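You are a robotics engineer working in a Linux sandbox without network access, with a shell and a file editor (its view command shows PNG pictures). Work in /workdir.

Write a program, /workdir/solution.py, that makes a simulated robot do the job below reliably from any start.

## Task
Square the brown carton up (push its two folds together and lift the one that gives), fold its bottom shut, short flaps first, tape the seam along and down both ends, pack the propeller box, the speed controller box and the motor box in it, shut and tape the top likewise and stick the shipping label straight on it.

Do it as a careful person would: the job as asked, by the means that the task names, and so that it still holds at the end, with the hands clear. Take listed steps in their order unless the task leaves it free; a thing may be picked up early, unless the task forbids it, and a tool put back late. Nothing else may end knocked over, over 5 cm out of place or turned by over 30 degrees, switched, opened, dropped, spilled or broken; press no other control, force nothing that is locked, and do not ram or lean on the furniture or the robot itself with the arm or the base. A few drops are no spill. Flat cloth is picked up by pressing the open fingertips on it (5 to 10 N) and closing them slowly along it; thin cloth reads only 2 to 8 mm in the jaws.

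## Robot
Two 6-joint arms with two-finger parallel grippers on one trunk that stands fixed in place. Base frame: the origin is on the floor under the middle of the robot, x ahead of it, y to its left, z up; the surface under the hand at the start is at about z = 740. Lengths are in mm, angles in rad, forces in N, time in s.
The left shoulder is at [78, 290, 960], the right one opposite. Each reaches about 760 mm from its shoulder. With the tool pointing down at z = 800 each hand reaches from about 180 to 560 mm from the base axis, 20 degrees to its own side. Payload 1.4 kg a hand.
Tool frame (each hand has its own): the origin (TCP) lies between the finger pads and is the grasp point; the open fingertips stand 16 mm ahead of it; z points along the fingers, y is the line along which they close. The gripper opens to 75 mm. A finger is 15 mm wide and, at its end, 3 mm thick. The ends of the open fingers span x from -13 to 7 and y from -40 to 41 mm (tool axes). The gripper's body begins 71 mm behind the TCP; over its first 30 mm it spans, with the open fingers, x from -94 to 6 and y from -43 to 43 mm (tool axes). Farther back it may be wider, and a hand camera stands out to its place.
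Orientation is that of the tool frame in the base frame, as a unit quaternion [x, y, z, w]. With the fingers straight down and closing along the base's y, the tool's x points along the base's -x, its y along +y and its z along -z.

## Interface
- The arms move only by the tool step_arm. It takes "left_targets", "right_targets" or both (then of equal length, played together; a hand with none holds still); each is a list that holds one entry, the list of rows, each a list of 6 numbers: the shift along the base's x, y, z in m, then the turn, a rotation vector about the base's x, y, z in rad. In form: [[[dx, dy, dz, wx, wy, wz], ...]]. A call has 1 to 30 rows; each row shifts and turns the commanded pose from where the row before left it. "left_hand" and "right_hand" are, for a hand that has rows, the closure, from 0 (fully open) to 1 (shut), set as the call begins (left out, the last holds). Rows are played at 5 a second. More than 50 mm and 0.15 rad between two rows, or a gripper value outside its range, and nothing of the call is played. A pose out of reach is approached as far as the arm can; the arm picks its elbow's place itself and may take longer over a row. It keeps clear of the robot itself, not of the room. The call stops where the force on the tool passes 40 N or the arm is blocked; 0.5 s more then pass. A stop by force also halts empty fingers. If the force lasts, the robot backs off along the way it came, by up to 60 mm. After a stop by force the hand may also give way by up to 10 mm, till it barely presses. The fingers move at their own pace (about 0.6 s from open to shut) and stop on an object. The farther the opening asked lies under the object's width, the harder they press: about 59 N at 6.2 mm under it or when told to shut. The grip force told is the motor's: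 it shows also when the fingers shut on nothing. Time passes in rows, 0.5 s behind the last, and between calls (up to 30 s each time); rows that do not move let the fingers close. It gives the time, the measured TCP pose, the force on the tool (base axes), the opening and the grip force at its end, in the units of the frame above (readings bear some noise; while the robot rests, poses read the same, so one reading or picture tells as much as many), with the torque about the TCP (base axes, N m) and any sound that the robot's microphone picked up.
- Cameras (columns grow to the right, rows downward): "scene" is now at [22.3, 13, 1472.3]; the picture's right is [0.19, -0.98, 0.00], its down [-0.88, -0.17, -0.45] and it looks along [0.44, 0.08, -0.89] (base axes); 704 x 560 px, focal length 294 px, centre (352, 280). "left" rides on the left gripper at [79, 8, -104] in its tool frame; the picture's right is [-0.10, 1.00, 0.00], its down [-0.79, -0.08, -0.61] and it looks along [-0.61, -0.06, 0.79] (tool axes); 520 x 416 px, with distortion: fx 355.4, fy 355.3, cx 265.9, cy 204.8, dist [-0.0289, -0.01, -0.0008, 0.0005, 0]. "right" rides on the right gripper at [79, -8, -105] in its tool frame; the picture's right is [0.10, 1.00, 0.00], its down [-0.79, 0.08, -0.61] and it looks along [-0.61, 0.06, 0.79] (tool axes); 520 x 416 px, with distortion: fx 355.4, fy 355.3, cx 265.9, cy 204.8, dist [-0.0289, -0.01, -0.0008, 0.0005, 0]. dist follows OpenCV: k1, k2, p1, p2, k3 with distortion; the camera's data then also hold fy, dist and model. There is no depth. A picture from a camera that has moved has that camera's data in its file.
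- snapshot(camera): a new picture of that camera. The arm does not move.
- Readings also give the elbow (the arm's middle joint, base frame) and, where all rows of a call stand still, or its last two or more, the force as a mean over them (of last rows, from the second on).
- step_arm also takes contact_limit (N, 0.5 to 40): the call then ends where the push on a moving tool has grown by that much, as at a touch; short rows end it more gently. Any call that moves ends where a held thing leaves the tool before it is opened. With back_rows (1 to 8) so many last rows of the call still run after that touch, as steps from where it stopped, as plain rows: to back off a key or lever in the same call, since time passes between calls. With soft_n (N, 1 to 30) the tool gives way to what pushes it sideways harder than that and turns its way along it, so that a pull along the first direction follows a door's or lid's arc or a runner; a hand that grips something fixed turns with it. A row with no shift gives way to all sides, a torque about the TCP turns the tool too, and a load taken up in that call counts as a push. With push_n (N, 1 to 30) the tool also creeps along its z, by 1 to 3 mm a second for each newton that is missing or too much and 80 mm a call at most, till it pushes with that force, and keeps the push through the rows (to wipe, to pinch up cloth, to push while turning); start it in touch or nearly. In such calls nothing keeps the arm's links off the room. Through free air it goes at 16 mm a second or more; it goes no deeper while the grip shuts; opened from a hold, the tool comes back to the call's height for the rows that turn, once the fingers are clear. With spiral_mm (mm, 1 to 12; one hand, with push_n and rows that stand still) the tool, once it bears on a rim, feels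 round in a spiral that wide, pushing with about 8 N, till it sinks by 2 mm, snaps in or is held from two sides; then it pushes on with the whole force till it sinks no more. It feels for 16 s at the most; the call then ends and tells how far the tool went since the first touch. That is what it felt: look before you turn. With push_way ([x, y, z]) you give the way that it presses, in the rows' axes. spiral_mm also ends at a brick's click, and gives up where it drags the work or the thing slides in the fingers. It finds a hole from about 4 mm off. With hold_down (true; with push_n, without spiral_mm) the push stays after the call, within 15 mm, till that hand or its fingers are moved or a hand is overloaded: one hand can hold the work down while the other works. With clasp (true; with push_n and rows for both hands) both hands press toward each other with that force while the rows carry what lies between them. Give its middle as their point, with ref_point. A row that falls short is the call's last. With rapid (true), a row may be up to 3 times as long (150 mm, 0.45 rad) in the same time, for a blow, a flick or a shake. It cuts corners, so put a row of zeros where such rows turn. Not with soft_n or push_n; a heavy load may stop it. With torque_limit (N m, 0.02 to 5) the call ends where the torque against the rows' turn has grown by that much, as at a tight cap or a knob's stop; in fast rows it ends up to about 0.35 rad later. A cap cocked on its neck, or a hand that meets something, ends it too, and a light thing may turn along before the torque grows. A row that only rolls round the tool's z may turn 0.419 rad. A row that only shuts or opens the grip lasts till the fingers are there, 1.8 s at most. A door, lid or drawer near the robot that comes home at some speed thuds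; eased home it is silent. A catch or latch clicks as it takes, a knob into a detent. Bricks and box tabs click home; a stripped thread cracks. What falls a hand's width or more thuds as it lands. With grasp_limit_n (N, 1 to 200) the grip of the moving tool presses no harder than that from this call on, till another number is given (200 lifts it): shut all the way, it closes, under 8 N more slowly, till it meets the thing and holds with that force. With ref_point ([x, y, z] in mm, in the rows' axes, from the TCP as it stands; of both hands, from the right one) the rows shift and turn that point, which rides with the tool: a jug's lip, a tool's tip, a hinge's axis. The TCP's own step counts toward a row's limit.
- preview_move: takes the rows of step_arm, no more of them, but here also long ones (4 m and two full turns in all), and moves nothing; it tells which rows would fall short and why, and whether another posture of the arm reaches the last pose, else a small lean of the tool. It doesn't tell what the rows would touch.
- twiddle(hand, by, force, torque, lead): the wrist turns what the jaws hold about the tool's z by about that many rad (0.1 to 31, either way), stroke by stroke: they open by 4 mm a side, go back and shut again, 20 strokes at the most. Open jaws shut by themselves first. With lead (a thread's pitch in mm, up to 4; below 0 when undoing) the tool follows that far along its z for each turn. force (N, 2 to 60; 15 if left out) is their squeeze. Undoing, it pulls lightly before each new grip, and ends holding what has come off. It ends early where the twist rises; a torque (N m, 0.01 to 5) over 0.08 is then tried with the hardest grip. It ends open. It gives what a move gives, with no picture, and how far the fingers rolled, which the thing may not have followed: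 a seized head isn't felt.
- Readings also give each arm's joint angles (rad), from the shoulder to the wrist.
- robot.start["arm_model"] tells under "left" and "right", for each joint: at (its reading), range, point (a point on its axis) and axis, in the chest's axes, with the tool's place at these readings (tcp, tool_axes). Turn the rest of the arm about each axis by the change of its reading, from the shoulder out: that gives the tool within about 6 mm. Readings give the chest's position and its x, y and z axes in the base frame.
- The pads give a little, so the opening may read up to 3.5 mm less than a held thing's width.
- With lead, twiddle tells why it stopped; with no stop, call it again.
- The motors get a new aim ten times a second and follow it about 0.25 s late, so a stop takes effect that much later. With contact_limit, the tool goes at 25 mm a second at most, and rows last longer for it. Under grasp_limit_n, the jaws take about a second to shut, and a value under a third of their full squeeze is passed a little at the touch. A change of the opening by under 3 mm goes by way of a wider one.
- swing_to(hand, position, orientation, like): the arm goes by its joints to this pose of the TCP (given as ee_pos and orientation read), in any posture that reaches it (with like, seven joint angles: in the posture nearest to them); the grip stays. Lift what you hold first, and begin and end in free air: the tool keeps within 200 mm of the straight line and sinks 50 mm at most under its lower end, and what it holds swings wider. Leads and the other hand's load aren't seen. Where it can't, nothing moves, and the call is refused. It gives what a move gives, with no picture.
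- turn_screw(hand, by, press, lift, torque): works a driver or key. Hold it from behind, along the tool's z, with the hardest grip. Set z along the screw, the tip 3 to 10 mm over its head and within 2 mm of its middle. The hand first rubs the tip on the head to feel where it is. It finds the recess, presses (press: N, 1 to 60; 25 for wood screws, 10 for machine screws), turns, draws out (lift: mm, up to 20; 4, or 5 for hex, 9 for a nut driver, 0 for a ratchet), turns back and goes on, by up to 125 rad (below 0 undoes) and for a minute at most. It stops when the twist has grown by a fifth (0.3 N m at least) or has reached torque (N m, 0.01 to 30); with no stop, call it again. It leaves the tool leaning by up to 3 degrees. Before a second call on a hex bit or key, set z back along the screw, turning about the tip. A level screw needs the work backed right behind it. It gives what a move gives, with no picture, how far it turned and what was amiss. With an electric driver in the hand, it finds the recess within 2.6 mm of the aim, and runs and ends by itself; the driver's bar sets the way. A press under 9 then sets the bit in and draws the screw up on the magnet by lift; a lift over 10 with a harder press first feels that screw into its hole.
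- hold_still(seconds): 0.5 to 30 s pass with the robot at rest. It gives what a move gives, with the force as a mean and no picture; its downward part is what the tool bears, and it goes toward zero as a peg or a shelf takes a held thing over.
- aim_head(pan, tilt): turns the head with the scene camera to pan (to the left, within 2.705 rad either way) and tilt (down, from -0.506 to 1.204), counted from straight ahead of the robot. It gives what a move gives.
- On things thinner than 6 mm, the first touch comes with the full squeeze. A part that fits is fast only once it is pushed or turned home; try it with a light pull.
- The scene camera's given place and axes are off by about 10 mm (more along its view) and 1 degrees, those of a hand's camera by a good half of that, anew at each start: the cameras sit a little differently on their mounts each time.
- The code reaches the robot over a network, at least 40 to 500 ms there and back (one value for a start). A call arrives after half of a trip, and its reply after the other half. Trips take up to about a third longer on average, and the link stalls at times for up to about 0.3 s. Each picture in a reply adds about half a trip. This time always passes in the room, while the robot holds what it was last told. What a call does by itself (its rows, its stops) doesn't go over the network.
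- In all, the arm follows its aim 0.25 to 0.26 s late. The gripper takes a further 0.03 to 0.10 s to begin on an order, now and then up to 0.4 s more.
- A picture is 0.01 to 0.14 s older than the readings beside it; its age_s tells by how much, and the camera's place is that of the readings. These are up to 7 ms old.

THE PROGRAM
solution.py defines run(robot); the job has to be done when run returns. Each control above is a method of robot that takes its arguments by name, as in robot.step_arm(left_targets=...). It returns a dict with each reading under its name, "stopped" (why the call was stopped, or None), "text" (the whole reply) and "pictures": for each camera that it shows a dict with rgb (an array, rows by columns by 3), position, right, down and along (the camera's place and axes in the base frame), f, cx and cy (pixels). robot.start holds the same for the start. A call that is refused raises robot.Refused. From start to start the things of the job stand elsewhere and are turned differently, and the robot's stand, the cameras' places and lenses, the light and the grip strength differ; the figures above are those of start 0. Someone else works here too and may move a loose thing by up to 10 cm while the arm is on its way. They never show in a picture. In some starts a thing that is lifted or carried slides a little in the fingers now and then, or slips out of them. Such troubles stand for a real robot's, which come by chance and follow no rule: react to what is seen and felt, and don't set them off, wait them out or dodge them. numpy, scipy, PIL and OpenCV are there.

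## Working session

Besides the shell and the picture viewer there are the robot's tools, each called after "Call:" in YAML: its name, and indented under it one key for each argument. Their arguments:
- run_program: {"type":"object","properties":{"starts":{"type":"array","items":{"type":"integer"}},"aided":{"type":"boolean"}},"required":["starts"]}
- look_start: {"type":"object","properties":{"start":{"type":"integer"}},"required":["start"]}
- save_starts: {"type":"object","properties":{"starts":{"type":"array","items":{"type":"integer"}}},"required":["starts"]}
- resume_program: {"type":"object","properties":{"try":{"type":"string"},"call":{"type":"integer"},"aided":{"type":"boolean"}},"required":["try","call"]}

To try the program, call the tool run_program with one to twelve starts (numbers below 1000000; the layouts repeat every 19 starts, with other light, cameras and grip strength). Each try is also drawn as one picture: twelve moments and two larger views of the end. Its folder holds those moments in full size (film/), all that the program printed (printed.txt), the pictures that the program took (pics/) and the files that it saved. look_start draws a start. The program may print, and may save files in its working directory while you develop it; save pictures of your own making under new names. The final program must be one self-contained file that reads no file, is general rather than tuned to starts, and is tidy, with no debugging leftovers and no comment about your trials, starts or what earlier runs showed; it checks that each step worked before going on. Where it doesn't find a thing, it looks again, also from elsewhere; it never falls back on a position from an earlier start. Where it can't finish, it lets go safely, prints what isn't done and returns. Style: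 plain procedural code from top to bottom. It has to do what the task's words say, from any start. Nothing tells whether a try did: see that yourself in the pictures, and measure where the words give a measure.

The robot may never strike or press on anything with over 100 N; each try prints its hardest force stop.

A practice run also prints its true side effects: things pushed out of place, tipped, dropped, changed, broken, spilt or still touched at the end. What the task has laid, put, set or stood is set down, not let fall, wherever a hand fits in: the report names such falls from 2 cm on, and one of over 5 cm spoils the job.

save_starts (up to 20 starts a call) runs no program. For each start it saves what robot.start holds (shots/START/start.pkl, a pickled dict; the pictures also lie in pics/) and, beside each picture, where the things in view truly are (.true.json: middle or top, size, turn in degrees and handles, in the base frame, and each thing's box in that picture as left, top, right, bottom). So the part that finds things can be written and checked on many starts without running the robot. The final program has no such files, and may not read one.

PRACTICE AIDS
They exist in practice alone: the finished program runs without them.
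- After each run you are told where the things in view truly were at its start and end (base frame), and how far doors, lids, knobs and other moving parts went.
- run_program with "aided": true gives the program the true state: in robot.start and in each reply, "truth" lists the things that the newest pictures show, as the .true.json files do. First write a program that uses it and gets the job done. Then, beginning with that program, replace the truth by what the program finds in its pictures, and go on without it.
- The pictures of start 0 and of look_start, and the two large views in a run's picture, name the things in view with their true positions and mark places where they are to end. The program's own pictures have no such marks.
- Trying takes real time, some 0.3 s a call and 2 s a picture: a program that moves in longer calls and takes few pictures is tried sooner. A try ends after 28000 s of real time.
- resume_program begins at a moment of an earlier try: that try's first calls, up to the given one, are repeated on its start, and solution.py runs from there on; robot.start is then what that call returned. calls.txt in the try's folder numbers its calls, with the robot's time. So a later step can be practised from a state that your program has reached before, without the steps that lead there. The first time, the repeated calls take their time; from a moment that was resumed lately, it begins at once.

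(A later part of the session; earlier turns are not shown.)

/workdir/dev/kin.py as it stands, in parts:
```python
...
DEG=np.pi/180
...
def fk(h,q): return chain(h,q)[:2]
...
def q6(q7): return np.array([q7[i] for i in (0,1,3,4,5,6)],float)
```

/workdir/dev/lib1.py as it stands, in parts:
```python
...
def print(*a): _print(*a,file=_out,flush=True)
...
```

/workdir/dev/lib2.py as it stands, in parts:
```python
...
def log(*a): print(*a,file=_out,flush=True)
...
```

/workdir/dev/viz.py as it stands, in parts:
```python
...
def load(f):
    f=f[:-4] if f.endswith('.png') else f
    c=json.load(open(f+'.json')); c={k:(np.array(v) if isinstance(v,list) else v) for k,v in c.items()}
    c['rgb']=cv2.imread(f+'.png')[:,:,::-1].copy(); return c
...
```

```bash
cd /workdir; cat dev/edge.py dev/viz.py dev/crop.py dev/mont.py; cat shots/0/pics/000_scene.true.json
```

```text
import numpy as np, cv2
from scipy.optimize import least_squares
from kin import *
from viz import load, project, ray, onplane
def rv(R): return Rot.from_matrix(R).as_rotvec()
def rm(w): return Rot.from_rotvec(w).as_matrix()
CUBE=np.array([[x,y,z] for x in (0,1) for y in (0,1) for z in (0,1)],float)
EDGES=np.array([(a,b) for a in range(8) for b in range(a) if np.abs(CUBE[a]-CUBE[b]).sum()==1])
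def slab(o,a,b,c): return np.array(o,float)+CUBE@np.array([a,b,c],float)
def carton_slabs(open_=2*DEG,flaps=np.zeros(8),T=3.6,FL=71.6,FS=71.6,IN=3.0):
    """frame: origin in the middle of the front wall's inner face, X left->right, Y bottom->top, Z inward."""
    e=np.array([140*np.cos(open_),0,140*np.sin(open_)]); A=np.array([-105.,0,0]); B=-A; Y=np.array([0,1.,0])
    out=[]; fl=[]
    for k,(p,q) in enumerate(((A,B),(B,B+e),(B+e,A+e),(A+e,A))):
        d=(q-p)/np.linalg.norm(q-p); n=np.cross(Y,d); H=44 if k%2 else 48
        out.append(slab(p-H*Y,q-p,2*H*Y,T*n))
        for j,s in enumerate((-1,1)):
            a=flaps[4*j+k]; u=s*Y*np.cos(a)-n*np.sin(a); w=n*np.cos(a)+s*Y*np.sin(a)
            fl.append(slab(p+IN*d+s*H*Y+T/2*n-T/2*w,q-p-2*IN*d,u*(FS if k%2 else FL),T*w))
    return np.array(out+fl[0::2]+fl[1::2])
def outline(c,slabs,gap=7):
    """silhouette samples: slab index, weights of its corners, outward image normal"""
    uv=project(c,slabs); h,w=c['rgb'].shape[:2]; mask=np.zeros((2*h,2*w),np.uint8)
    for s in uv: cv2.fillConvexPoly(mask,np.round(cv2.convexHull(((s+.25)*2).astype(np.float32))*16).astype(np.int32),1,shift=4)
    mask=cv2.morphologyEx(mask,cv2.MORPH_CLOSE,np.ones((3,3)))
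    I,Wt,N=[],[],[]
    for i,s in enumerate(uv):
        hull=cv2.convexHull(s.astype(np.float32),returnPoints=False)[:,0]; mid=s.mean(0)
        for a,b in zip(hull,np.roll(hull,1)):
            d=s[b]-s[a]; l=np.linalg.norm(d); m=int(l/gap)
            if m<1: continue
            n=np.array([d[1],-d[0]])/l; n*=np.sign(n@(s[a]-mid)); t=(np.arange(m)+.5)/m
            wt=np.zeros((m,8)); wt[:,a]=1-t; wt[:,b]=t
            I+=[i]*m; Wt.append(wt); N+=[n]*m
    I,Wt,N=np.array(I),np.vstack(Wt),np.array(N)
    p=project(c,np.einsum('nk,nkj->nj',Wt,slabs[I])); ok=(p>3).all(1)&(p<[w-4,h-4]).all(1)
    for d in (1.0,2.5,5):
        x=np.clip(np.round((p+d*N+.25)*2).astype(int),0,[2*w-1,2*h-1]); ok&=mask[x[:,1],x[:,0]]==0
    return I[ok],Wt[ok],N[ok],p[ok]
def prep(c):
    im=c['rgb'].astype(np.float32); s=im[::4,::4].reshape(-1,3); l=s.sum(1)
    ch=np.log((s[:,[0,2]]+4)/(s[:,1:2]+4)); ok=(l>np.percentile(l,60))&(np.abs(ch[:,0]-ch[:,1])<0.3)
    white=np.median(s[ok],0); c['im']=im/white
def find_edges(c,p,N,reach):
    t=np.arange(-reach-4,reach+4.1,.5); q=(p[:,None]+t[None,:,None]*N[:,None]).astype(np.float32)
    v=cv2.remap(c['im'],q[...,0],q[...,1],cv2.INTER_LINEAR,borderValue=0)
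    v=cv2.GaussianBlur(v,(5,1),1.0,sigmaY=0.01)
    br=(v[...,0]-v[...,2])/(v[...,0]+v[...,2]+.1); lum=v[...,2]
    g=lum[:,9:-7]-lum[:,7:-9]
    inside=np.maximum(br[:,2:-14],br[:,:-16]); ok=(inside>.13)&(inside<.42)&(np.abs(br[:,14:-2])<.09)&(lum[:,14:-2]>.45)
    sc=np.where(ok,g,0)*(1-.5*np.abs(t[8:-8])/reach); k=np.clip(sc.argmax(1),1,sc.shape[1]-2); r=np.arange(len(p))
    a,b,d=g[r,k-1],g[r,k],g[r,k+1]; off=np.clip(.5*(a-d)/np.minimum(a-2*b+d,-1e-6),-1,1)
    return p+(t[8:-8][k]+.5*off)[:,None]*N,sc[r,k]>.05
def moved(c,x):
    R=rm(x[3:]); d=dict(c); d['position']=c['position']+x[:3]
    for k in ('right','down','along'): d[k]=R@c[k]
    return d
import numpy as np, cv2, json, sys
def load(f):
    f=f[:-4] if f.endswith('.png') else f
    c=json.load(open(f+'.json')); c={k:(np.array(v) if isinstance(v,list) else v) for k,v in c.items()}
    c['rgb']=cv2.imread(f+'.png')[:,:,::-1].copy(); return c
def project(c,P):
    P=np.asarray(P,float)-c['position']
    z=P@c['along']; x=P@c['right']/z; y=P@c['down']/z
    if 'dist' in c:
        k1,k2,p1,p2,k3=c['dist']; r2=np.minimum(x*x+y*y,2); g=1+k1*r2+k2*r2*r2
        x,y=x*g+2*p1*x*y+p2*(r2+2*x*x),y*g+p1*(r2+2*y*y)+2*p2*x*y
    return np.stack([c['f']*x+c['cx'],c.get('fy',c['f'])*y+c['cy']],-1)
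def ray(c,uv):
    uv=np.asarray(uv,float); x0=(uv[...,0]-c['cx'])/c['f']; y0=(uv[...,1]-c['cy'])/c.get('fy',c['f']); x,y=x0,y0
    if 'dist' in c:
        k1,k2,p1,p2,k3=c['dist']
        for _ in range(5):
            r2=x*x+y*y; g=1+k1*r2+k2*r2*r2
            x,y=(x0-2*p1*x*y-p2*(r2+2*x*x))/g,(y0-p1*(r2+2*y*y)-2*p2*x*y)/g
    return x[...,None]*c['right']+y[...,None]*c['down']+c['along']
def onplane(c,uv,z):
    d=ray(c,uv); return c['position']+d*((z-c['position'][2])/d[...,2])[...,None]
def ortho(c,z,x0,x1,y0,y1,s=2,grid=50):
    xs=np.arange(x1,x0,-1/s); ys=np.arange(y1,y0,-1/s)
    X,Y=np.meshgrid(xs,ys,indexing='ij'); uv=project(c,np.stack([X,Y,X*0+z],-1)).astype(np.float32)
    im=cv2.remap(c['rgb'][:,:,::-1].copy(),uv[...,0],uv[...,1],cv2.INTER_CUBIC)
    if grid:
        for x in range(int(np.ceil(x0/grid))*grid,int(x1),grid):
            r=int((x1-x)*s); im[min(r,len(im)-1),::4]=(255,255,0); cv2.putText(im,str(x),(0,r-2),0,0.4,(255,0,0),1)
        for y in range(int(np.ceil(y0/grid))*grid,int(y1),grid):
            r=int((y1-y)*s); im[::4,min(r,im.shape[1]-1)]=(255,255,0); cv2.putText(im,str(y),(r+2,12),0,0.4,(255,0,0),1)
    return im
import sys, cv2, numpy as np, os
sys.path.insert(0,'/workdir/dev')
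from viz import *
# crop.py out cols cx cy cz halfwidth_mm outpx files... : scene pictures re-aimed at a point; hand pictures scaled
out,cols=sys.argv[1],int(sys.argv[2]); P=np.array([float(a) for a in sys.argv[3:6]]); hw=float(sys.argv[6]); px=int(sys.argv[7])
ims=[]
for f in sys.argv[8:]:
    c=load(f); py=int(px*0.8)
    if c['rgb'].shape[1]==704:
        a=P-c['position']; D=np.linalg.norm(a); a/=D; r=np.array([0,-1.,0]); r-=a*(r@a); r/=np.linalg.norm(r); d=np.cross(a,r)
        U,V=np.meshgrid((np.arange(px)-px/2)*2*hw/px,(np.arange(py)-py/2)*2*hw/px)
        uv=project(c,P+U[...,None]*r+V[...,None]*d).astype(np.float32)
        im=cv2.remap(c['rgb'][:,:,::-1].copy(),uv[...,0],uv[...,1],cv2.INTER_CUBIC)
    else: im=cv2.resize(c['rgb'][:,:,::-1],(px,py),interpolation=cv2.INTER_AREA)
    im=(255*(im/255.)**0.8).astype(np.uint8)
    cv2.putText(im,os.path.basename(f)[:-4],(3,14),0,0.5,(0,255,255),1); ims.append(im)
while len(ims)%cols: ims.append(np.zeros_like(ims[0]))
cv2.imwrite(out,np.vstack([np.hstack(ims[i:i+cols]) for i in range(0,len(ims),cols)]))
import sys, cv2, numpy as np, os
# usage: mont.py out cols scale files...
out,cols,sc=sys.argv[1],int(sys.argv[2]),float(sys.argv[3])
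ims=[]
for f in sys.argv[4:]:
    rot=f.endswith('@'); f=f.rstrip('@')
    im=cv2.imread(f)
    if rot: im=im[::-1,::-1].copy()
    im=cv2.resize(im,None,fx=sc,fy=sc,interpolation=cv2.INTER_CUBIC if sc>1 else cv2.INTER_AREA)
    cv2.putText(im,os.path.basename(f)[:-4],(3,14),0,0.5,(0,255,255),1)
    ims.append(im)
H=max(i.shape[0] for i in ims); W=max(i.shape[1] for i in ims)
ims=[cv2.copyMakeBorder(i,0,H-i.shape[0],0,W-i.shape[1],0) for i in ims]
while len(ims)%cols: ims.append(np.zeros_like(ims[0]))
cv2.imwrite(out,np.vstack([np.hstack(ims[i:i+cols]) for i in range(0,len(ims),cols)]))
{"time_s": 0.0, "things": [{"name": "brown carton", "centre": [365.0, -80.0, 742.0], "size": [210.0, 96.0, 4.0], "yaw": -90.0, "tilt": 0, "foot_top_z": [740.0, 743.0]}, {"name": "propeller box", "centre": [365.0, 155.0, 754.0], "size": [140.0, 44.0, 28.0], "yaw": -93.0, "tilt": 0, "foot_top_z": [740.0, 768.0], "box": [289, 259, 344, 290]}, {"name": "brown carton inside", "top": [323.0, -80.0, 813.0], "size": [198.0, 128.0], "yaw": -90.0}, {"name": "speed controller box", "centre": [222.0, 278.0, 753.0], "size": [78.0, 50.0, 26.0], "yaw": 2.0, "tilt": 0, "foot_top_z": [740.0, 766.0], "box": [239, 298, 270, 331]}, {"name": "motor box", "centre": [237.0, 108.0, 761.0], "size": [56.0, 56.0, 42.0], "yaw": -65.0, "tilt": 0, "foot_top_z": [740.0, 782.0], "box": [308, 306, 336, 337]}, {"name": "shipping label", "centre": [468.0, 150.0, 815.0], "size": [60.0, 100.0, 0.0], "yaw": -90.0, "tilt": 0, "foot_top_z": [814.0, 816.0], "box": [311, 214, 341, 248]}, {"name": "brown carton left bottom flap", "centre": [285.0, -45.0, 748.0], "handles": [[258.0, -67.0, 749.0]], "moves": "turns", "axis": [0.0, -1.0, 0.03], "pivot": [321.0, -45.0, 748.0], "now": 0.0, "shut_open": [90.0, 0.0], "box": [357, 300, 414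, 335]}, {"name": "brown carton left wall", "centre": [365.0, -45.0, 748.0], "moves": "turns", "axis": [-1.0, 0.0, 0.0], "pivot": [365.0, -115.0, 749.0], "now": 2.0, "shut_open": [90.0, 0.0], "box": [361, 270, 418, 309]}, {"name": "brown carton front bottom flap", "centre": [281.0, -80.0, 742.0], "handles": [[254.0, -46.0, 742.0]], "moves": "turns", "axis": [0.0, 1.0, 0.0], "pivot": [317.0, -80.0, 742.0], "now": 0.0, "shut_open": [90.0, 0.0], "box": [357, 311, 438, 343]}, {"name": "brown carton left top flap", "centre": [445.0, -45.0, 748.0], "handles": [[472.0, -45.0, 748.0]], "moves": "turns", "axis": [0.0, 1.0, -0.03], "pivot": [409.0, -45.0, 748.0], "now": 0.0, "shut_open": [90.0, 0.0], "box": [368, 249, 420, 278]}, {"name": "brown carton front top flap", "centre": [449.0, -80.0, 742.0], "handles": [[476.0, -80.0, 742.0]], "moves": "turns", "axis": [0.0, -1.0, 0.0], "pivot": [413.0, -80.0, 742.0], "now": 0.0, "shut_open": [90.0, 0.0], "box": [373, 248, 422, 278]}, {"name": "brown carton back bottom flap", "centre": [281.0, -220.0, 751.0], "handles": [[254.0, -254.0, 751.0]], "moves": "turns", "axis": [0.0, -1.0, 0.0], "pivot": [317.0, -220.0, 751.0], "now": 0.0, "shut_open": [90.0, 0.0], "box": [413, 311, 498, 354]}, {"name": "brown carton back wall", "centre": [365.0, -220.0, 751.0], "moves": "turns", "axis": [-1.0, 0.0, 0.0], "pivot": [365.0, -325.0, 749.0], "now": 178.0, "shut_open": [90.0, 0.0], "box": [414, 277, 499, 326]}, {"name": "brown carton back top flap", "centre": [449.0, -220.0, 751.0], "handles": [[476.0, -220.0, 751.0]], "moves": "turns", "axis": [0.0, 1.0, 0.0], "pivot": [413.0, -220.0, 751.0], "now": 0.0, "shut_open": [90.0, 0.0], "box": [420, 255, 496, 291]}, {"name": "label feeder", "centre": [501.0, 150.0, 777.0], "size": [120.0, 118.0, 75.0], "yaw":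 -90.0, "tilt": 0, "foot_top_z": [740.0, 815.0], "box": [303, 206, 355, 254]}, {"name": "carton leaflet", "centre": [699.0, -150.0, 873.0], "size": [420.0, 193.0, 265.0], "yaw": -90.0, "tilt": 0, "foot_top_z": [740.0, 1005.0], "box": [367, 98, 559, 237]}]}
```

```bash
cd /workdir; python3 dev/mont.py /tmp/a.png 2 1.5 runs/002_start0/leaf0.png@ runs/002_start0/leaf1.png@ runs/002_start0/leaf2.png@ runs/002_start0/leaf3.png@; python3 dev/mont.py /tmp/b.png 4 0.8 runs/008_start0/l?.png runs/008_start0/r?.png; python3 - <<E
import pickle
L=pickle.load(open('runs/008_start0/log.pkl','rb'))
print(L[9][2]['text'])
E
```

```text
time: 16.6
left_ee_pos: [358.8, 18.9, 759.9]
left_orientation: [0.039, 0.97, 0.141, 0.196]
left_ft_force: [1.0, -1.1, 0.1]
left_mean force: [0.01, 19.04, 4.72]
left_moment: [0.03, 0.03, -0.04]
left_width: 0.0
left_gripper_force: 44.6
left_joint angles: [0.876, 0.833, 0.0, 1.571, 0.681, 2.054, 0.782]
left_elbow: [198.1, 134.0, 1138.0]
right_ee_pos: [350.1, -329.6, 759.5]
right_orientation: [-0.037, 0.963, -0.174, 0.2]
right_ft_force: [-0.6, -1.5, 1.7]
right_mean force: [-6.18, -20.87, 8.52]
right_moment: [0.06, 0.02, 0.02]
right_width: 0.0
right_gripper_force: 0.1
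right_joint angles: [0.113, 0.361, 0.0, 2.506, -0.124, 1.944, -0.04]
right_elbow: [172.8, -287.0, 1207.0]
left joints allow a turn about the tool's z of: [2.967, -1.222]
right joints allow a turn about the tool's z of: [2.094, -2.094]
chest position: [0.0, -0.0, 959.9]
chest axes: [[1.0, -0.0001, 0.0001], [0.0001, 1.0, 0.0], [-0.0001, 0.0, 1.0]]
head pan, tilt: [-0.298, 1.1]
stops so far: 2, the hardest at 40 N
stopped in row 8 (left hand): the arm was blocked (hand on something outside); the commanded pose is now the measured one
```

View /tmp/a.png

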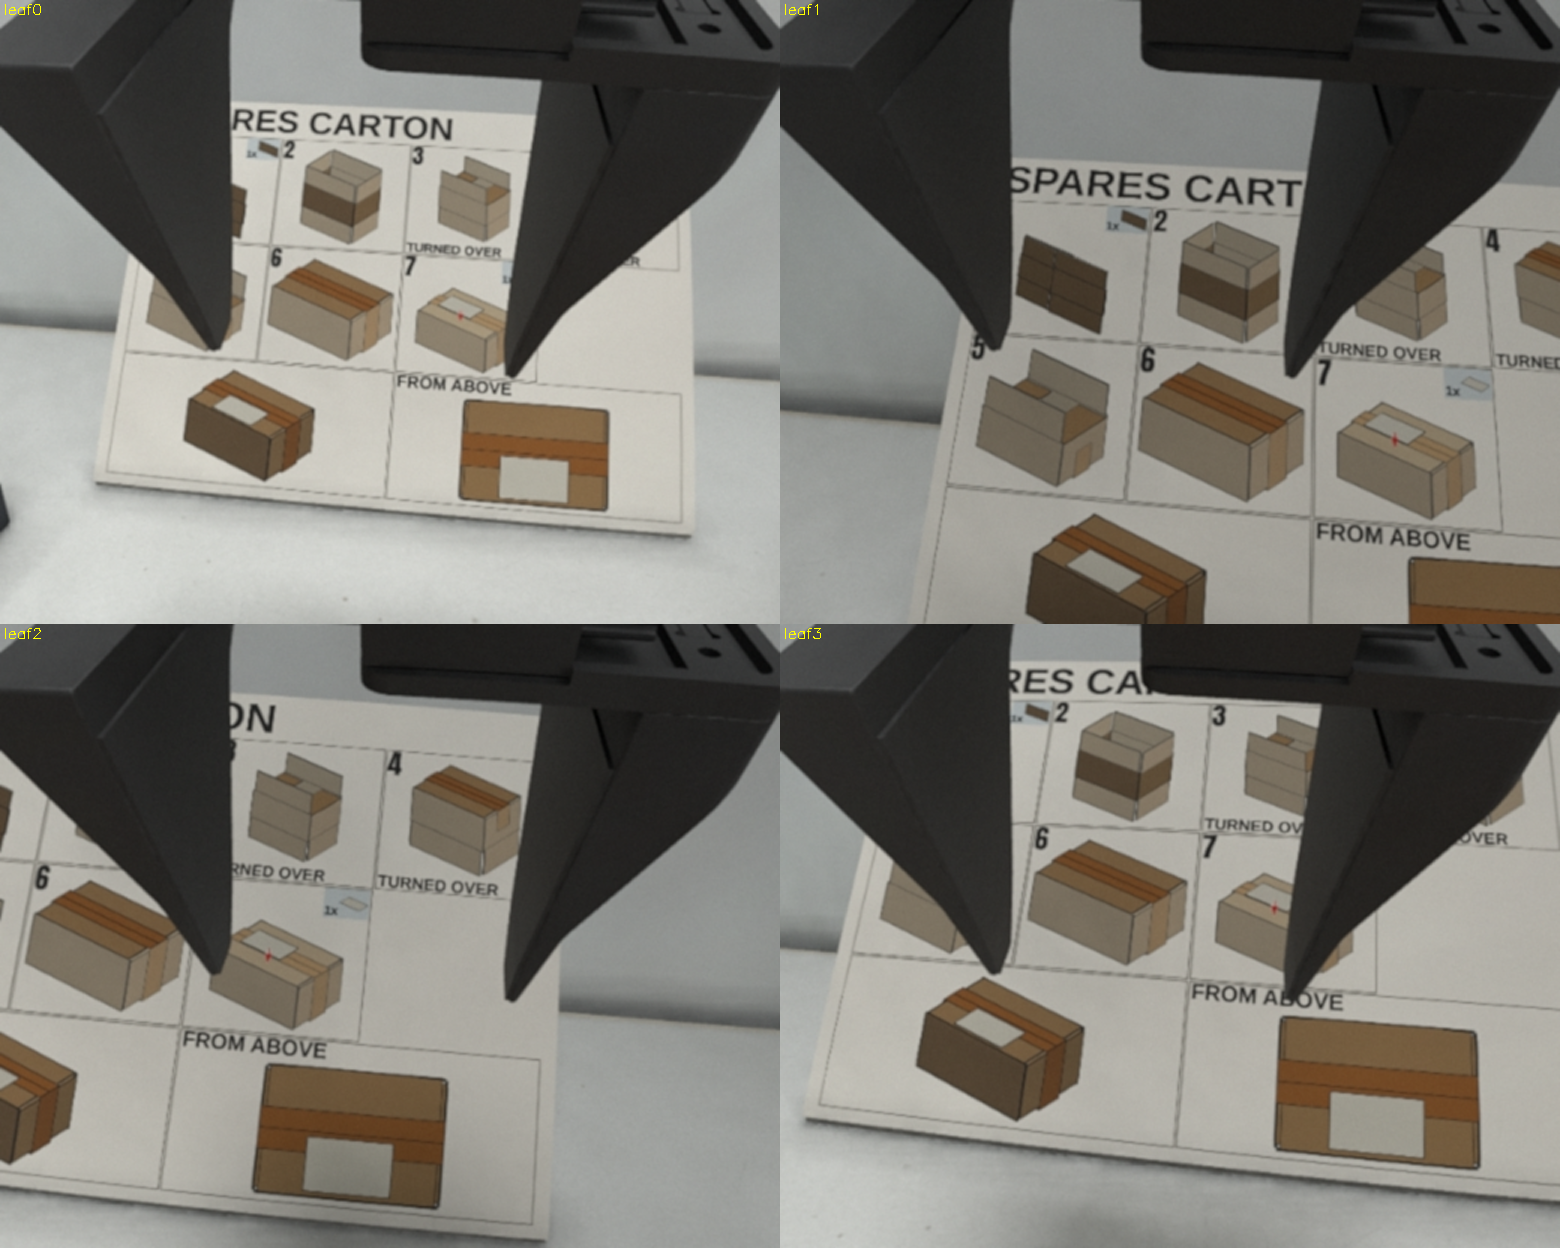

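View /tmp/b.png

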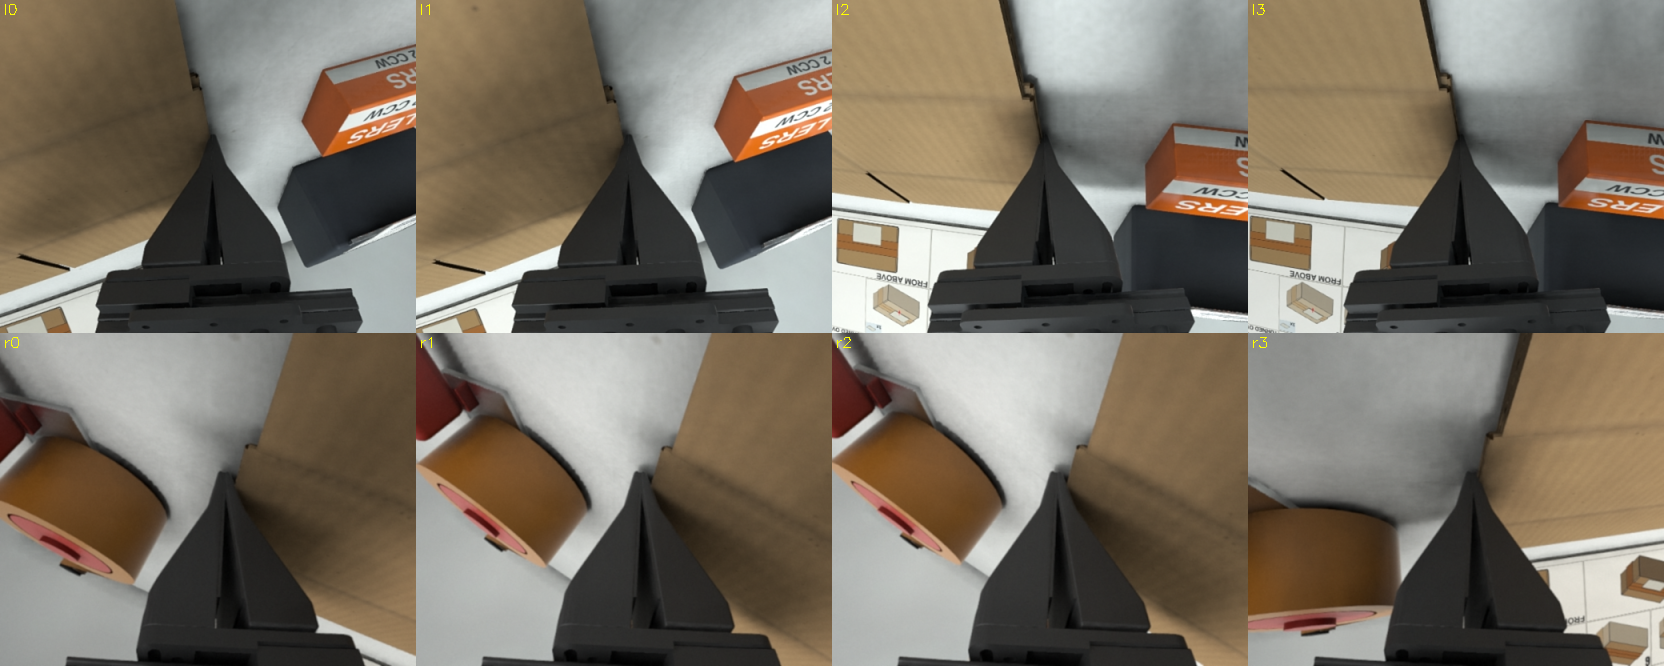

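```bash
cd /workdir; cat runs/005_start0/out.txt; tail -30 runs/005_start0/solution.py; cat runs/005_start0/printed.txt | head -30; grep -rh '"now"' shots/*/pics/000_scene.true.json | grep -o '"now": [0-9.]*' | sort | uniq -c
```

```text
  2    4.6  l cmd [353.2  50.  813.6] err [0.4 0.6 5.6] [-0.1  0.2 -0.7] F [0.0, 0.8, 2.0] M [0.01, 0.11, -0.08] w 0.0 
  2    4.6  r cmd [ 353.2 -351.1  813.1] err [-9.1  2.  -6.3] [ 0.4  3.9 -1.6] F [3.0, -2.3, -2.4] M [-0.01, 0.07, -0.06] w 0.0 
  3    6.7  l cmd [353.2  43.  745.6] err [1.2 0.8 8.4] [-0.1  0.4 -0.6] F [-0.7, 2.7, 8.7] M [0.02, 0.08, -0.11] w 0.0 
  3    6.7  r cmd [ 353.2 -346.1  745.1] err [-0.5 -4.5 10.5] [-0.4  0.3 -0.6] F [-2.2, -3.0, 12.0] M [-0.05, 0.15, 0.02] w 0.0 
  6   10.6  l cmd [353.2  25.  748.6] err [ 0.9 18.   6.1] [ 2.4 -0.3  0.4] F [-0.5, 0.0, 2.9] M [0.01, 0.02, -0.01] w 0.0 stopped in row 6 (right hand): the force on the tool passed its limit at 40 N (the readings are from after the stop); the commanded pose is now the measured one
  6   10.6  r cmd [ 353.2 -321.1  748.1] err [  4.7 -18.3  11. ] [-1.8 -0.6 -2.1] F [-0.2, 0.3, 1.8] M [0.1, 0.07, -0.03] w 0.0 stopped in row 6 (right hand): the force on the tool passed its limit at 40 N (the readings are from after the stop); the commanded pose is now the measured one
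    T: back wall=178.0; left wall=2.0; right wall=2.0
  8   13.6  l cmd [353.2  22.  748.6] err [ 0.5 14.8  5.8] [ 2.3 -0.2  0.3] F [-5.4, 10.1, 11.4] M [-0.02, -0.02, -0.09] w 0.0 
  8   13.6  r cmd [ 353.2 -306.1  755.1] err [  6.  -18.4   2.2] [-3.4 -0.9 -1.1] F [-2.5, -8.9, 7.8] M [0.03, 0.11, 0.11] w 0.0 
    T: back wall=178.0; left wall=2.0; right wall=2.0
 12   17.7  r cmd [ 353.2 -304.7  780.5] err [  0.9 -20.3 -14.9] [-6.4  0.4 -1.7] F [0.5, -2.3, -4.0] M [-0.11, 0.0, -0.08] w 0.0 
    T: back wall=178.0; left wall=2.0; right wall=2.0
 14   20.3  r cmd [ 353.2 -293.9  812.6] err [  8.9 -28.7 -14.1] [-8.2 -1.7 -1.5] F [0.5, -7.0, -3.6] M [-0.18, -0.03, 0.01] w 0.0 
    T: back wall=178.0; left wall=2.0; right wall=2.0
 16   23.6  l cmd [353.2  28.1 748.1] err [ 0.9 10.4  5.8] [ 2.7 -0.1  0.5] F [-4.0, 6.2, 12.5] M [0.21, -0.04, 0.0] w 0.0 
 16   23.6  r cmd [ 353.2 -253.6  852.9] err [ 39.5 -52.9  -4.2] [-12.   -9.   -4.3] F [4.1, -15.2, 1.9] M [0.0, -0.05, 0.05] w 0.0 
    T: back wall=178.0; left wall=2.0; right wall=2.0
 18   27.0  l cmd [353.2  30.3 746.9] err [ 6.  15.7  5.1] [1.8 0.2 2.8] F [-3.5, 11.3, 14.3] M [-0.02, 0.15, 0.1] w 0.0 
 18   27.0  r cmd [ 353.2 -196.1  868.3] err [ 82.8 -75.8  24.7] [-15.5 -19.1 -11.2] F [7.7, -21.4, 6.9] M [0.0, -0.02, 0.07] w 0.0 
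    T: back wall=178.0; left wall=2.0; right wall=2.0
 20   31.9  r cmd [ 353.2 -284.2  827.2] err [ 13.6 -26.6  -8.6] [-8.3 -3.1 -2. ] F [-2.9, -3.5, 1.3] M [-0.16, 0.05, -0.09] w 0.0 
    T: back wall=178.0; left wall=2.0; right wall=2.0
 22   38.8  l cmd [353.2  33.1 744.3] err [ 9.6 12.9  9.9] [-0.5  0.9  3.9] F [1.2, 1.2, 1.5] M [0.31, 0.21, -0.04] w 0.0 stopped in row 24 (right hand): the arm was blocked (hand on something outside); the commanded pose is now the measured one
 22   38.8  r cmd [ 353.2 -138.6  852.9] err [ 133.1 -103.9   85.9] [-14.5 -31.9 -22.8] F [-1.7, -2.4, 2.1] M [-0.01, 0.02, 0.11] w 0.0 stopped in row 24 (right hand): the arm was blocked (hand on something outside); the commanded pose is now the measured one
    T: back wall=178.0; left wall=2.0; right wall=2.0
 24   46.5  r cmd [ 353.2 -235.4  861.4] err [ 57.2 -55.1  -5. ] [-15.1 -11.7  -7.4] F [-0.7, -11.9, 4.3] M [-0.19, -0.07, -0.17] w 0.0 
 25   49.2  r cmd [ 353.2 -284.2  827.2] err [ 14.9 -22.6 -16.7] [-8.  -2.7 -0.9] F [-2.0, -5.6, 1.8] M [-0.14, 0.07, -0.07] w 0.0 
    T: back wall=177.9; left wall=2.1; right wall=2.1
    T: back wall=177.9; left wall=2.1; right wall=2.1
    print('    T:','; '.join(sorted(out)))
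def frame(z,x=None,y=None):
    z=np.array(z,float); z/=np.linalg.norm(z)
    if x is not None:
        x=np.array(x,float); x-=z*(x@z); x/=np.linalg.norm(x); return np.c_[x,np.cross(z,x),z]
    y=np.array(y,float); y-=z*(y@z); y/=np.linalg.norm(y); return np.c_[np.cross(y,z),y,z]
def tip(p,R): return (np.array(p,float)-16*R[:,2],R)
def RL(a): return Rx(-a*DEG)@Ry(-25*DEG)@DOWN   # pointing to -y
def RR(a): return Rx(a*DEG)@Ry(-25*DEG)@DOWN    # pointing to +y
def look(n):
    snap('scene',n); tr('wall'); 
def run(robot):
    init(robot)
    call('aim_head',pan=-0.3,tilt=1.1)
    jgo(left=tip([360,45,800],RL(20)),right=tip([360,-345,800],RR(25)),left_hand=1,right_hand=1)
    go(left=tip([360,38,732],RL(20)),right=tip([360,-340,732],RR(25)),step=12)
    snap('left','l0'); snap('right','r0')
    go(left=tip([360,20,735],RL(20)),right=tip([360,-315,735],RR(25)),step=5)
    look('a1')
    go(left=tip([360,17,735],RL(20)),right=tip([360,-300,742],RR(25)),step=5)
    look('a2');snap('left','l1'); snap('right','r1')
    def arc(a,r=125): return [360,-185-r*np.cos(a*DEG),744+r*np.sin(a*DEG)]
    go(right=tip(arc(12,115),RR(30)),step=5); look('a3')
    go(right=[tip(arc(a,115),RR(40)) for a in (20,30)],step=8); look('a4')
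    go(right=[tip(arc(a,115),RR(50)) for a in (40,50,60)],left=tip([360,22,735],RL(25)),step=10); look('a5')
    go(right=[tip(arc(a,115),RR(50)) for a in (70,80,90)],left=tip([360,22,735],RL(35)),step=10); look('a6')
    go(right=[tip(arc(a,115),RR(50)) for a in (80,70,60,50,40)],step=10); look('a7')
    go(right=[tip(arc(a,115),RR(50)) for a in (50,60,70,80,90,100,110,120)],left=tip([360,22,735],RL(50)),step=10); look('a8')
    go(right=[tip(arc(a,115),RR(50)) for a in (110,100,90,80,70,60,50,40)],step=10); look('a9')
    call('hold_still',seconds=10); look('b0')
    114 "now": 0.0
     19 "now": 178.0
     19 "now": 2.0
```

```bash
cd /workdir; python3 dev/mont.py /tmp/a.png 4 0.8 runs/003_start0/l?.png runs/003_start0/g?.png; python3 dev/mont.py /tmp/b.png 3 0.8 shots/{0,1,2,3,4,5}/pics/000_scene.png
```

```text
(no output)
```

View /tmp/a.png

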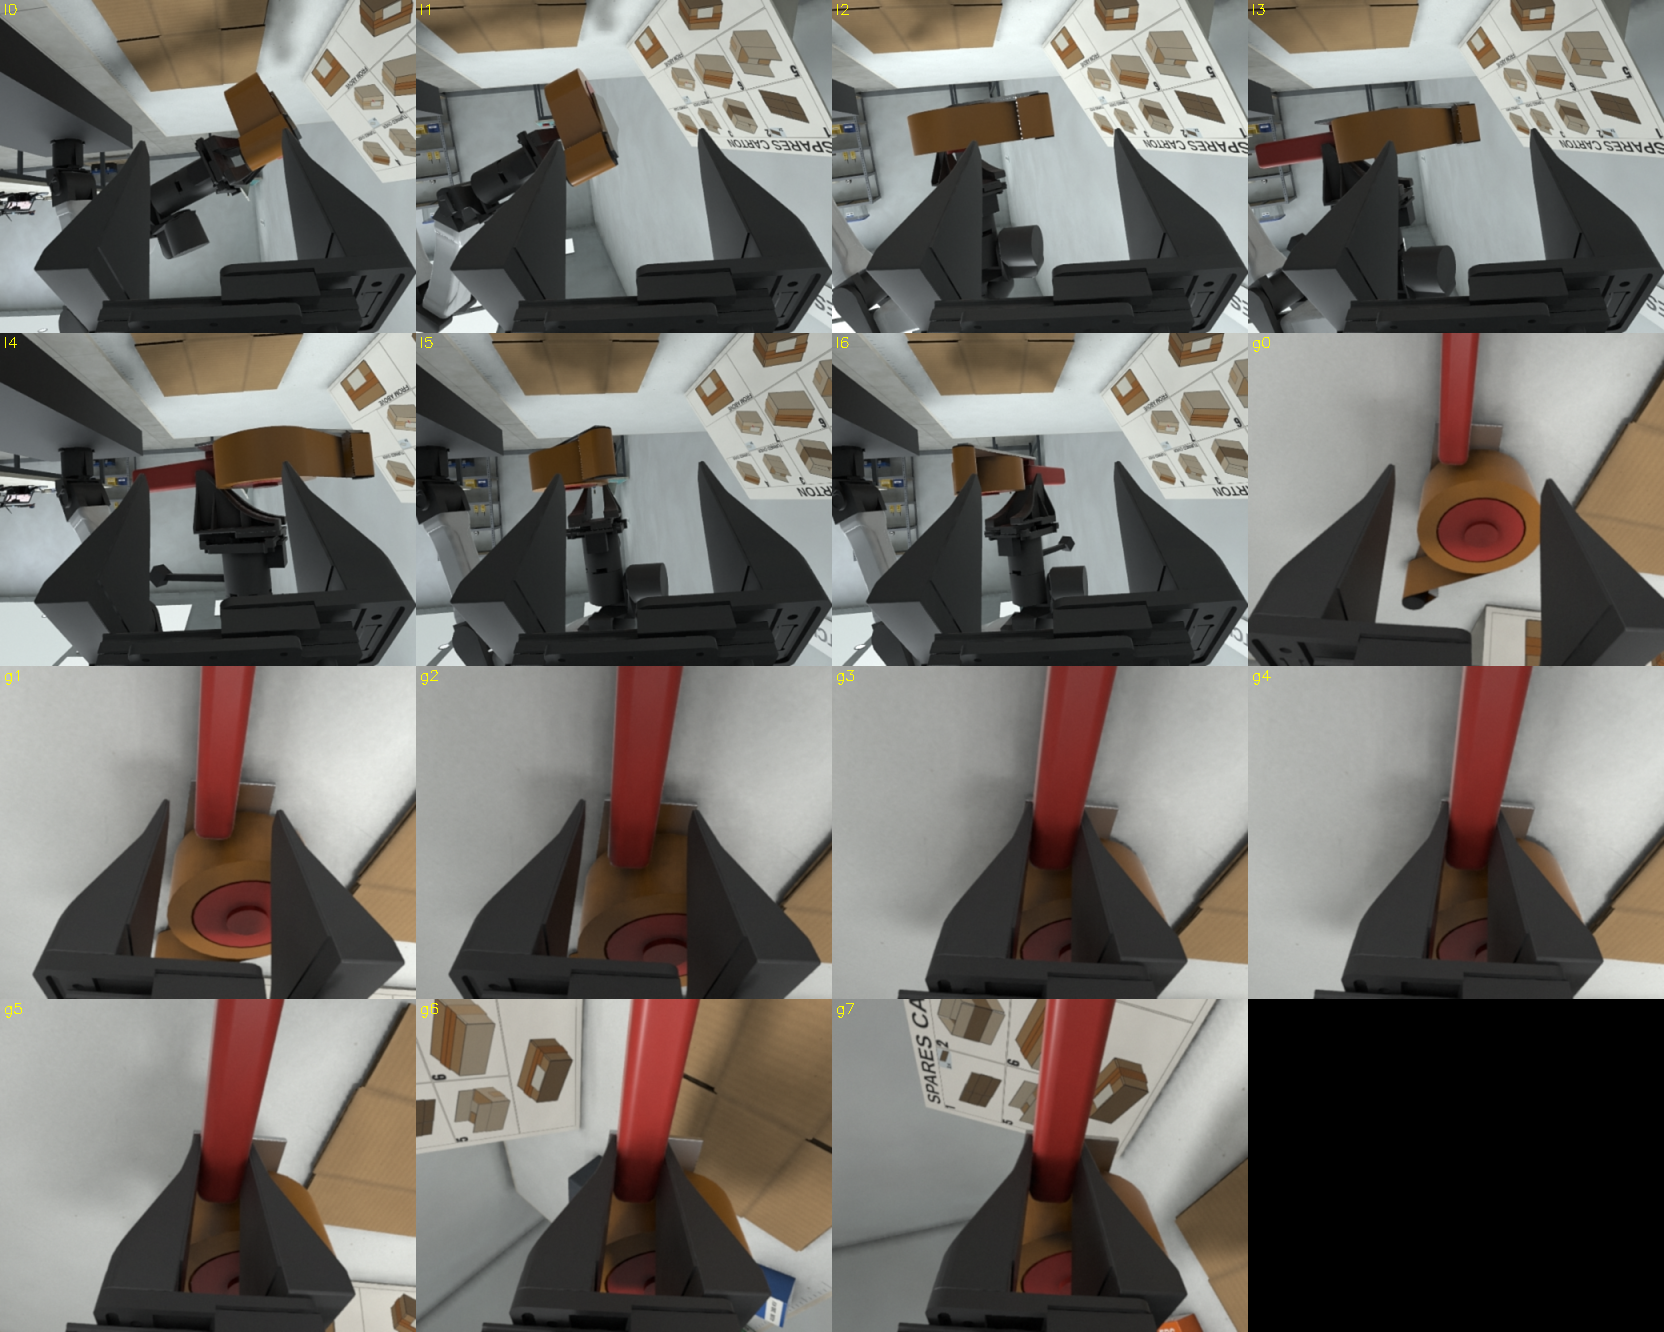

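View /tmp/b.png

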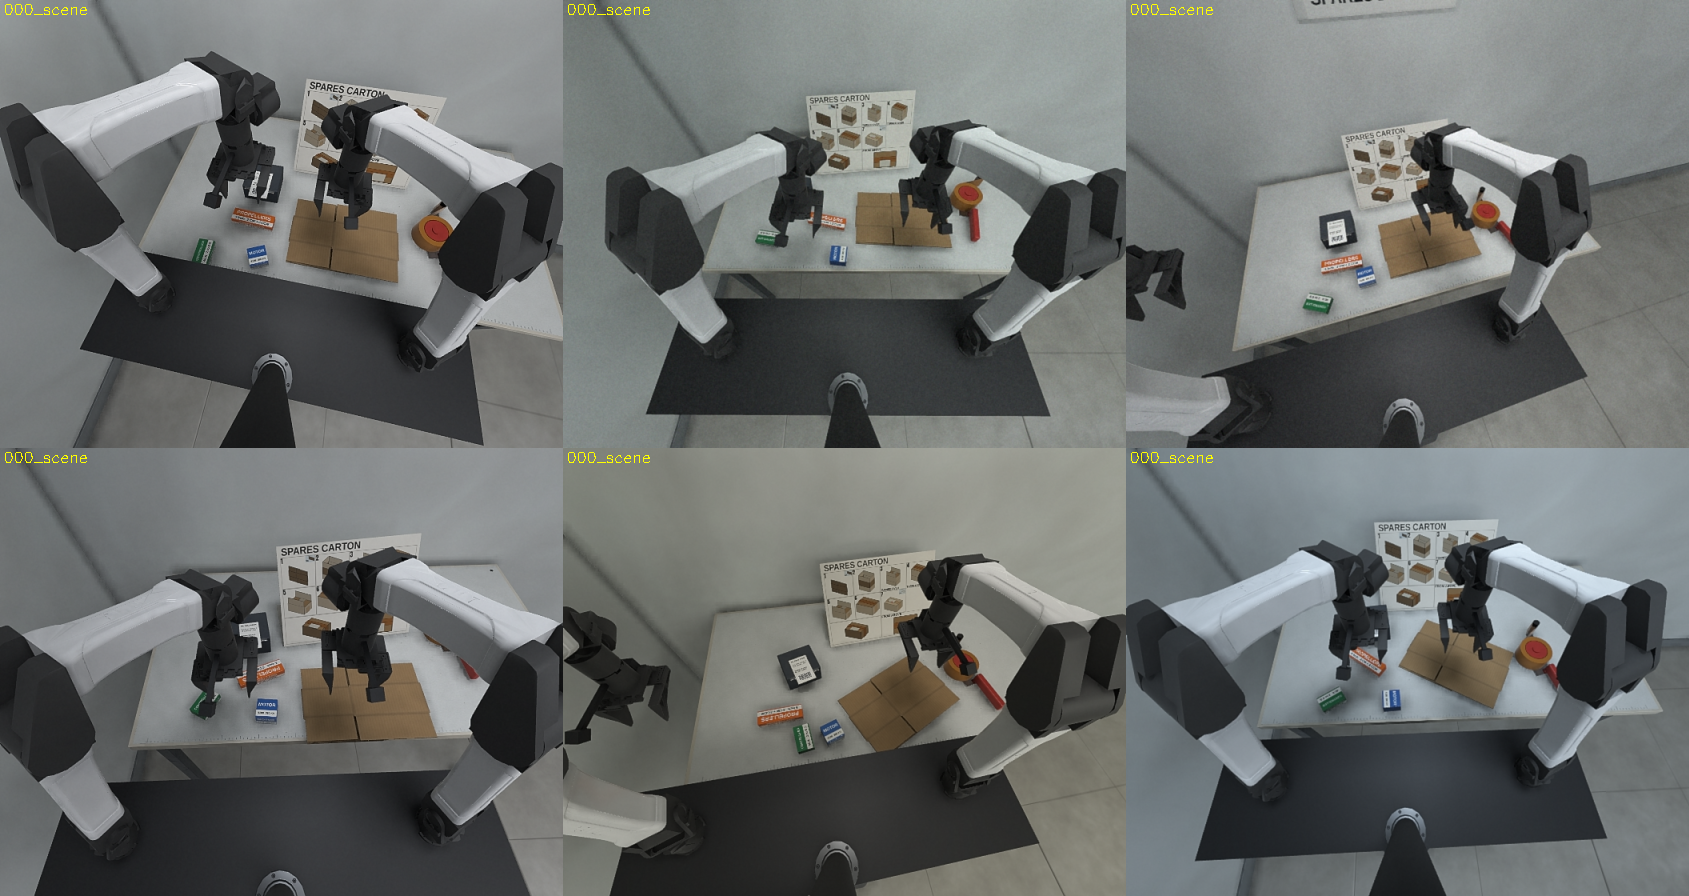

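```bash
cd /workdir/dev; python3 - <<E
import pickle,numpy as np
from kin import *
np.set_printoptions(precision=1,suppress=True,linewidth=200)
L=pickle.load(open('../runs/008_start0/log.pkl','rb'))
for i,e in enumerate(L):
    if e[0]=='step_arm' and i in (7,9,18,20,29,31,33,42,44,46):
        for h in ('left','right'):
            r=e[2]; qc=e[3][h]; q=q6(r[h+'_joint angles']); a=fk(h,qc); b=fk(h,q)
            print(i,h,'dp',a[0]-b[0],round(np.linalg.norm(a[0]-b[0])),'da',round(np.linalg.norm(Rot.from_matrix(a[1]@b[1].T).as_rotvec())/DEG),'dq',(qc-q)/DEG,r.get(h+'_mean force'),len(e[1][h+'_targets'][0]),(r['stopped'] or '')[:50])
E
```

```text
7 left dp [  8.8 -77.8   2. ] 78 da 17 dq [  2.5   0.5  -1.9 -12.3  -7.4   2.5] [-1.27, 12.15, 3.51] 7 
7 right dp [15.8 55.4 -7.6] 58 da 15 dq [  2.4   1.   -1.   -3.2 -13.5   3.2] [-5.58, -11.38, 6.58] 7 
9 left dp [  13.4 -161.7   37.2] 166 da 36 dq [  4.7  -0.8  -3.9 -24.8 -15.8   5.6] [0.01, 19.04, 4.72] 8 stopped in row 8 (left hand): the arm was blocked 
9 right dp [ 21.9 109.1  -3.2] 111 da 29 dq [  4.8   0.8  -1.3  -6.  -26.1   6.2] [-6.18, -20.87, 8.52] 8 stopped in row 8 (left hand): the arm was blocked 
18 left dp [ 10.9 -79.6   4.2] 80 da 17 dq [  2.2   0.5  -2.6 -11.9  -7.9   2.1] [-3.58, 17.28, 4.88] 7 
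18 right dp [24.2 55.9 -9.4] 62 da 16 dq [  2.2   0.5  -1.4  -4.7 -13.4   3. ] [-3.86, -11.62, 7.07] 7 
20 left dp [  15.5 -164.1   39.7] 170 da 36 dq [  4.6  -0.7  -4.7 -24.5 -16.3   5.1] [-3.35, 24.27, 5.9] 8 stopped in row 8 (left hand): the arm was blocked 
20 right dp [ 40.9 111.5  -4.7] 119 da 30 dq [  4.6   0.   -2.1  -9.2 -25.3   5.6] [-4.94, -20.57, 8.98] 8 stopped in row 8 (left hand): the arm was blocked 
29 left dp [ 10.2 -68.9  27.8] 75 da 16 dq [  2.    0.6  -2.4 -10.5  -9.3   1.8] [-5.12, 15.91, 7.86] 7 
29 right dp [21.9 54.2 -9.3] 59 da 15 dq [  2.1   0.5  -1.6  -3.7 -13.1   3. ] [-5.75, -12.2, 6.67] 7 
31 left dp [   8.5 -128.1   77.2] 150 da 32 dq [  4.   -0.4  -4.2 -20.7 -18.1   3.8] [-4.84, 24.8, 10.1] 8 
31 right dp [ 35.9 104.6  -3.5] 111 da 28 dq [  4.1   0.   -2.3  -7.6 -24.1   5.2] [-6.29, -20.73, 8.62] 8 
33 left dp [  -2.2 -174.4  124.5] 214 da 46 dq [  6.   -1.2  -5.8 -29.3 -25.8   6.6] None 7 stopped in row 5 (right hand): the arm was blocked
33 right dp [ 42.2 152.2   4. ] 158 da 41 dq [  6.3  -0.2  -2.9 -11.  -34.3   7.6] None 7 stopped in row 5 (right hand): the arm was blocked
42 left dp [  7.4 -70.7  28.8] 77 da 16 dq [ 2.3  0.5 -2.7 -9.7 -9.7  2. ] [-4.95, 16.42, 5.43] 7 
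42 right dp [-23.1  49.2   9.8] 55 da 14 dq [  2.1  -1.4   0.8   6.2 -11.7   1.7] [2.24, -11.83, -3.41] 7 
44 left dp [   6.5 -130.1   79.1] 152 da 32 dq [  4.2  -0.6  -4.5 -19.9 -18.5   4. ] [-5.28, 25.71, 8.42] 8 
44 right dp [-47.9  90.3  22.5] 105 da 27 dq [  4.   -0.9   1.4  10.5 -22.9   3.6] [3.09, -22.09, -1.54] 8 
46 left dp [  -4.  -173.3  125.3] 214 da 46 dq [  6.1  -1.4  -6.  -28.3 -25.8   6.7] [-7.11, 33.48, 9.46] 7 stopped in row 6 (right hand): the arm was blocked
46 right dp [-68.2 127.2  38.1] 149 da 39 dq [  6.4  -0.4   2.   13.6 -33.1   5.9] [2.0, -28.85, 0.06] 7 stopped in row 6 (right hand): the arm was blocked
```

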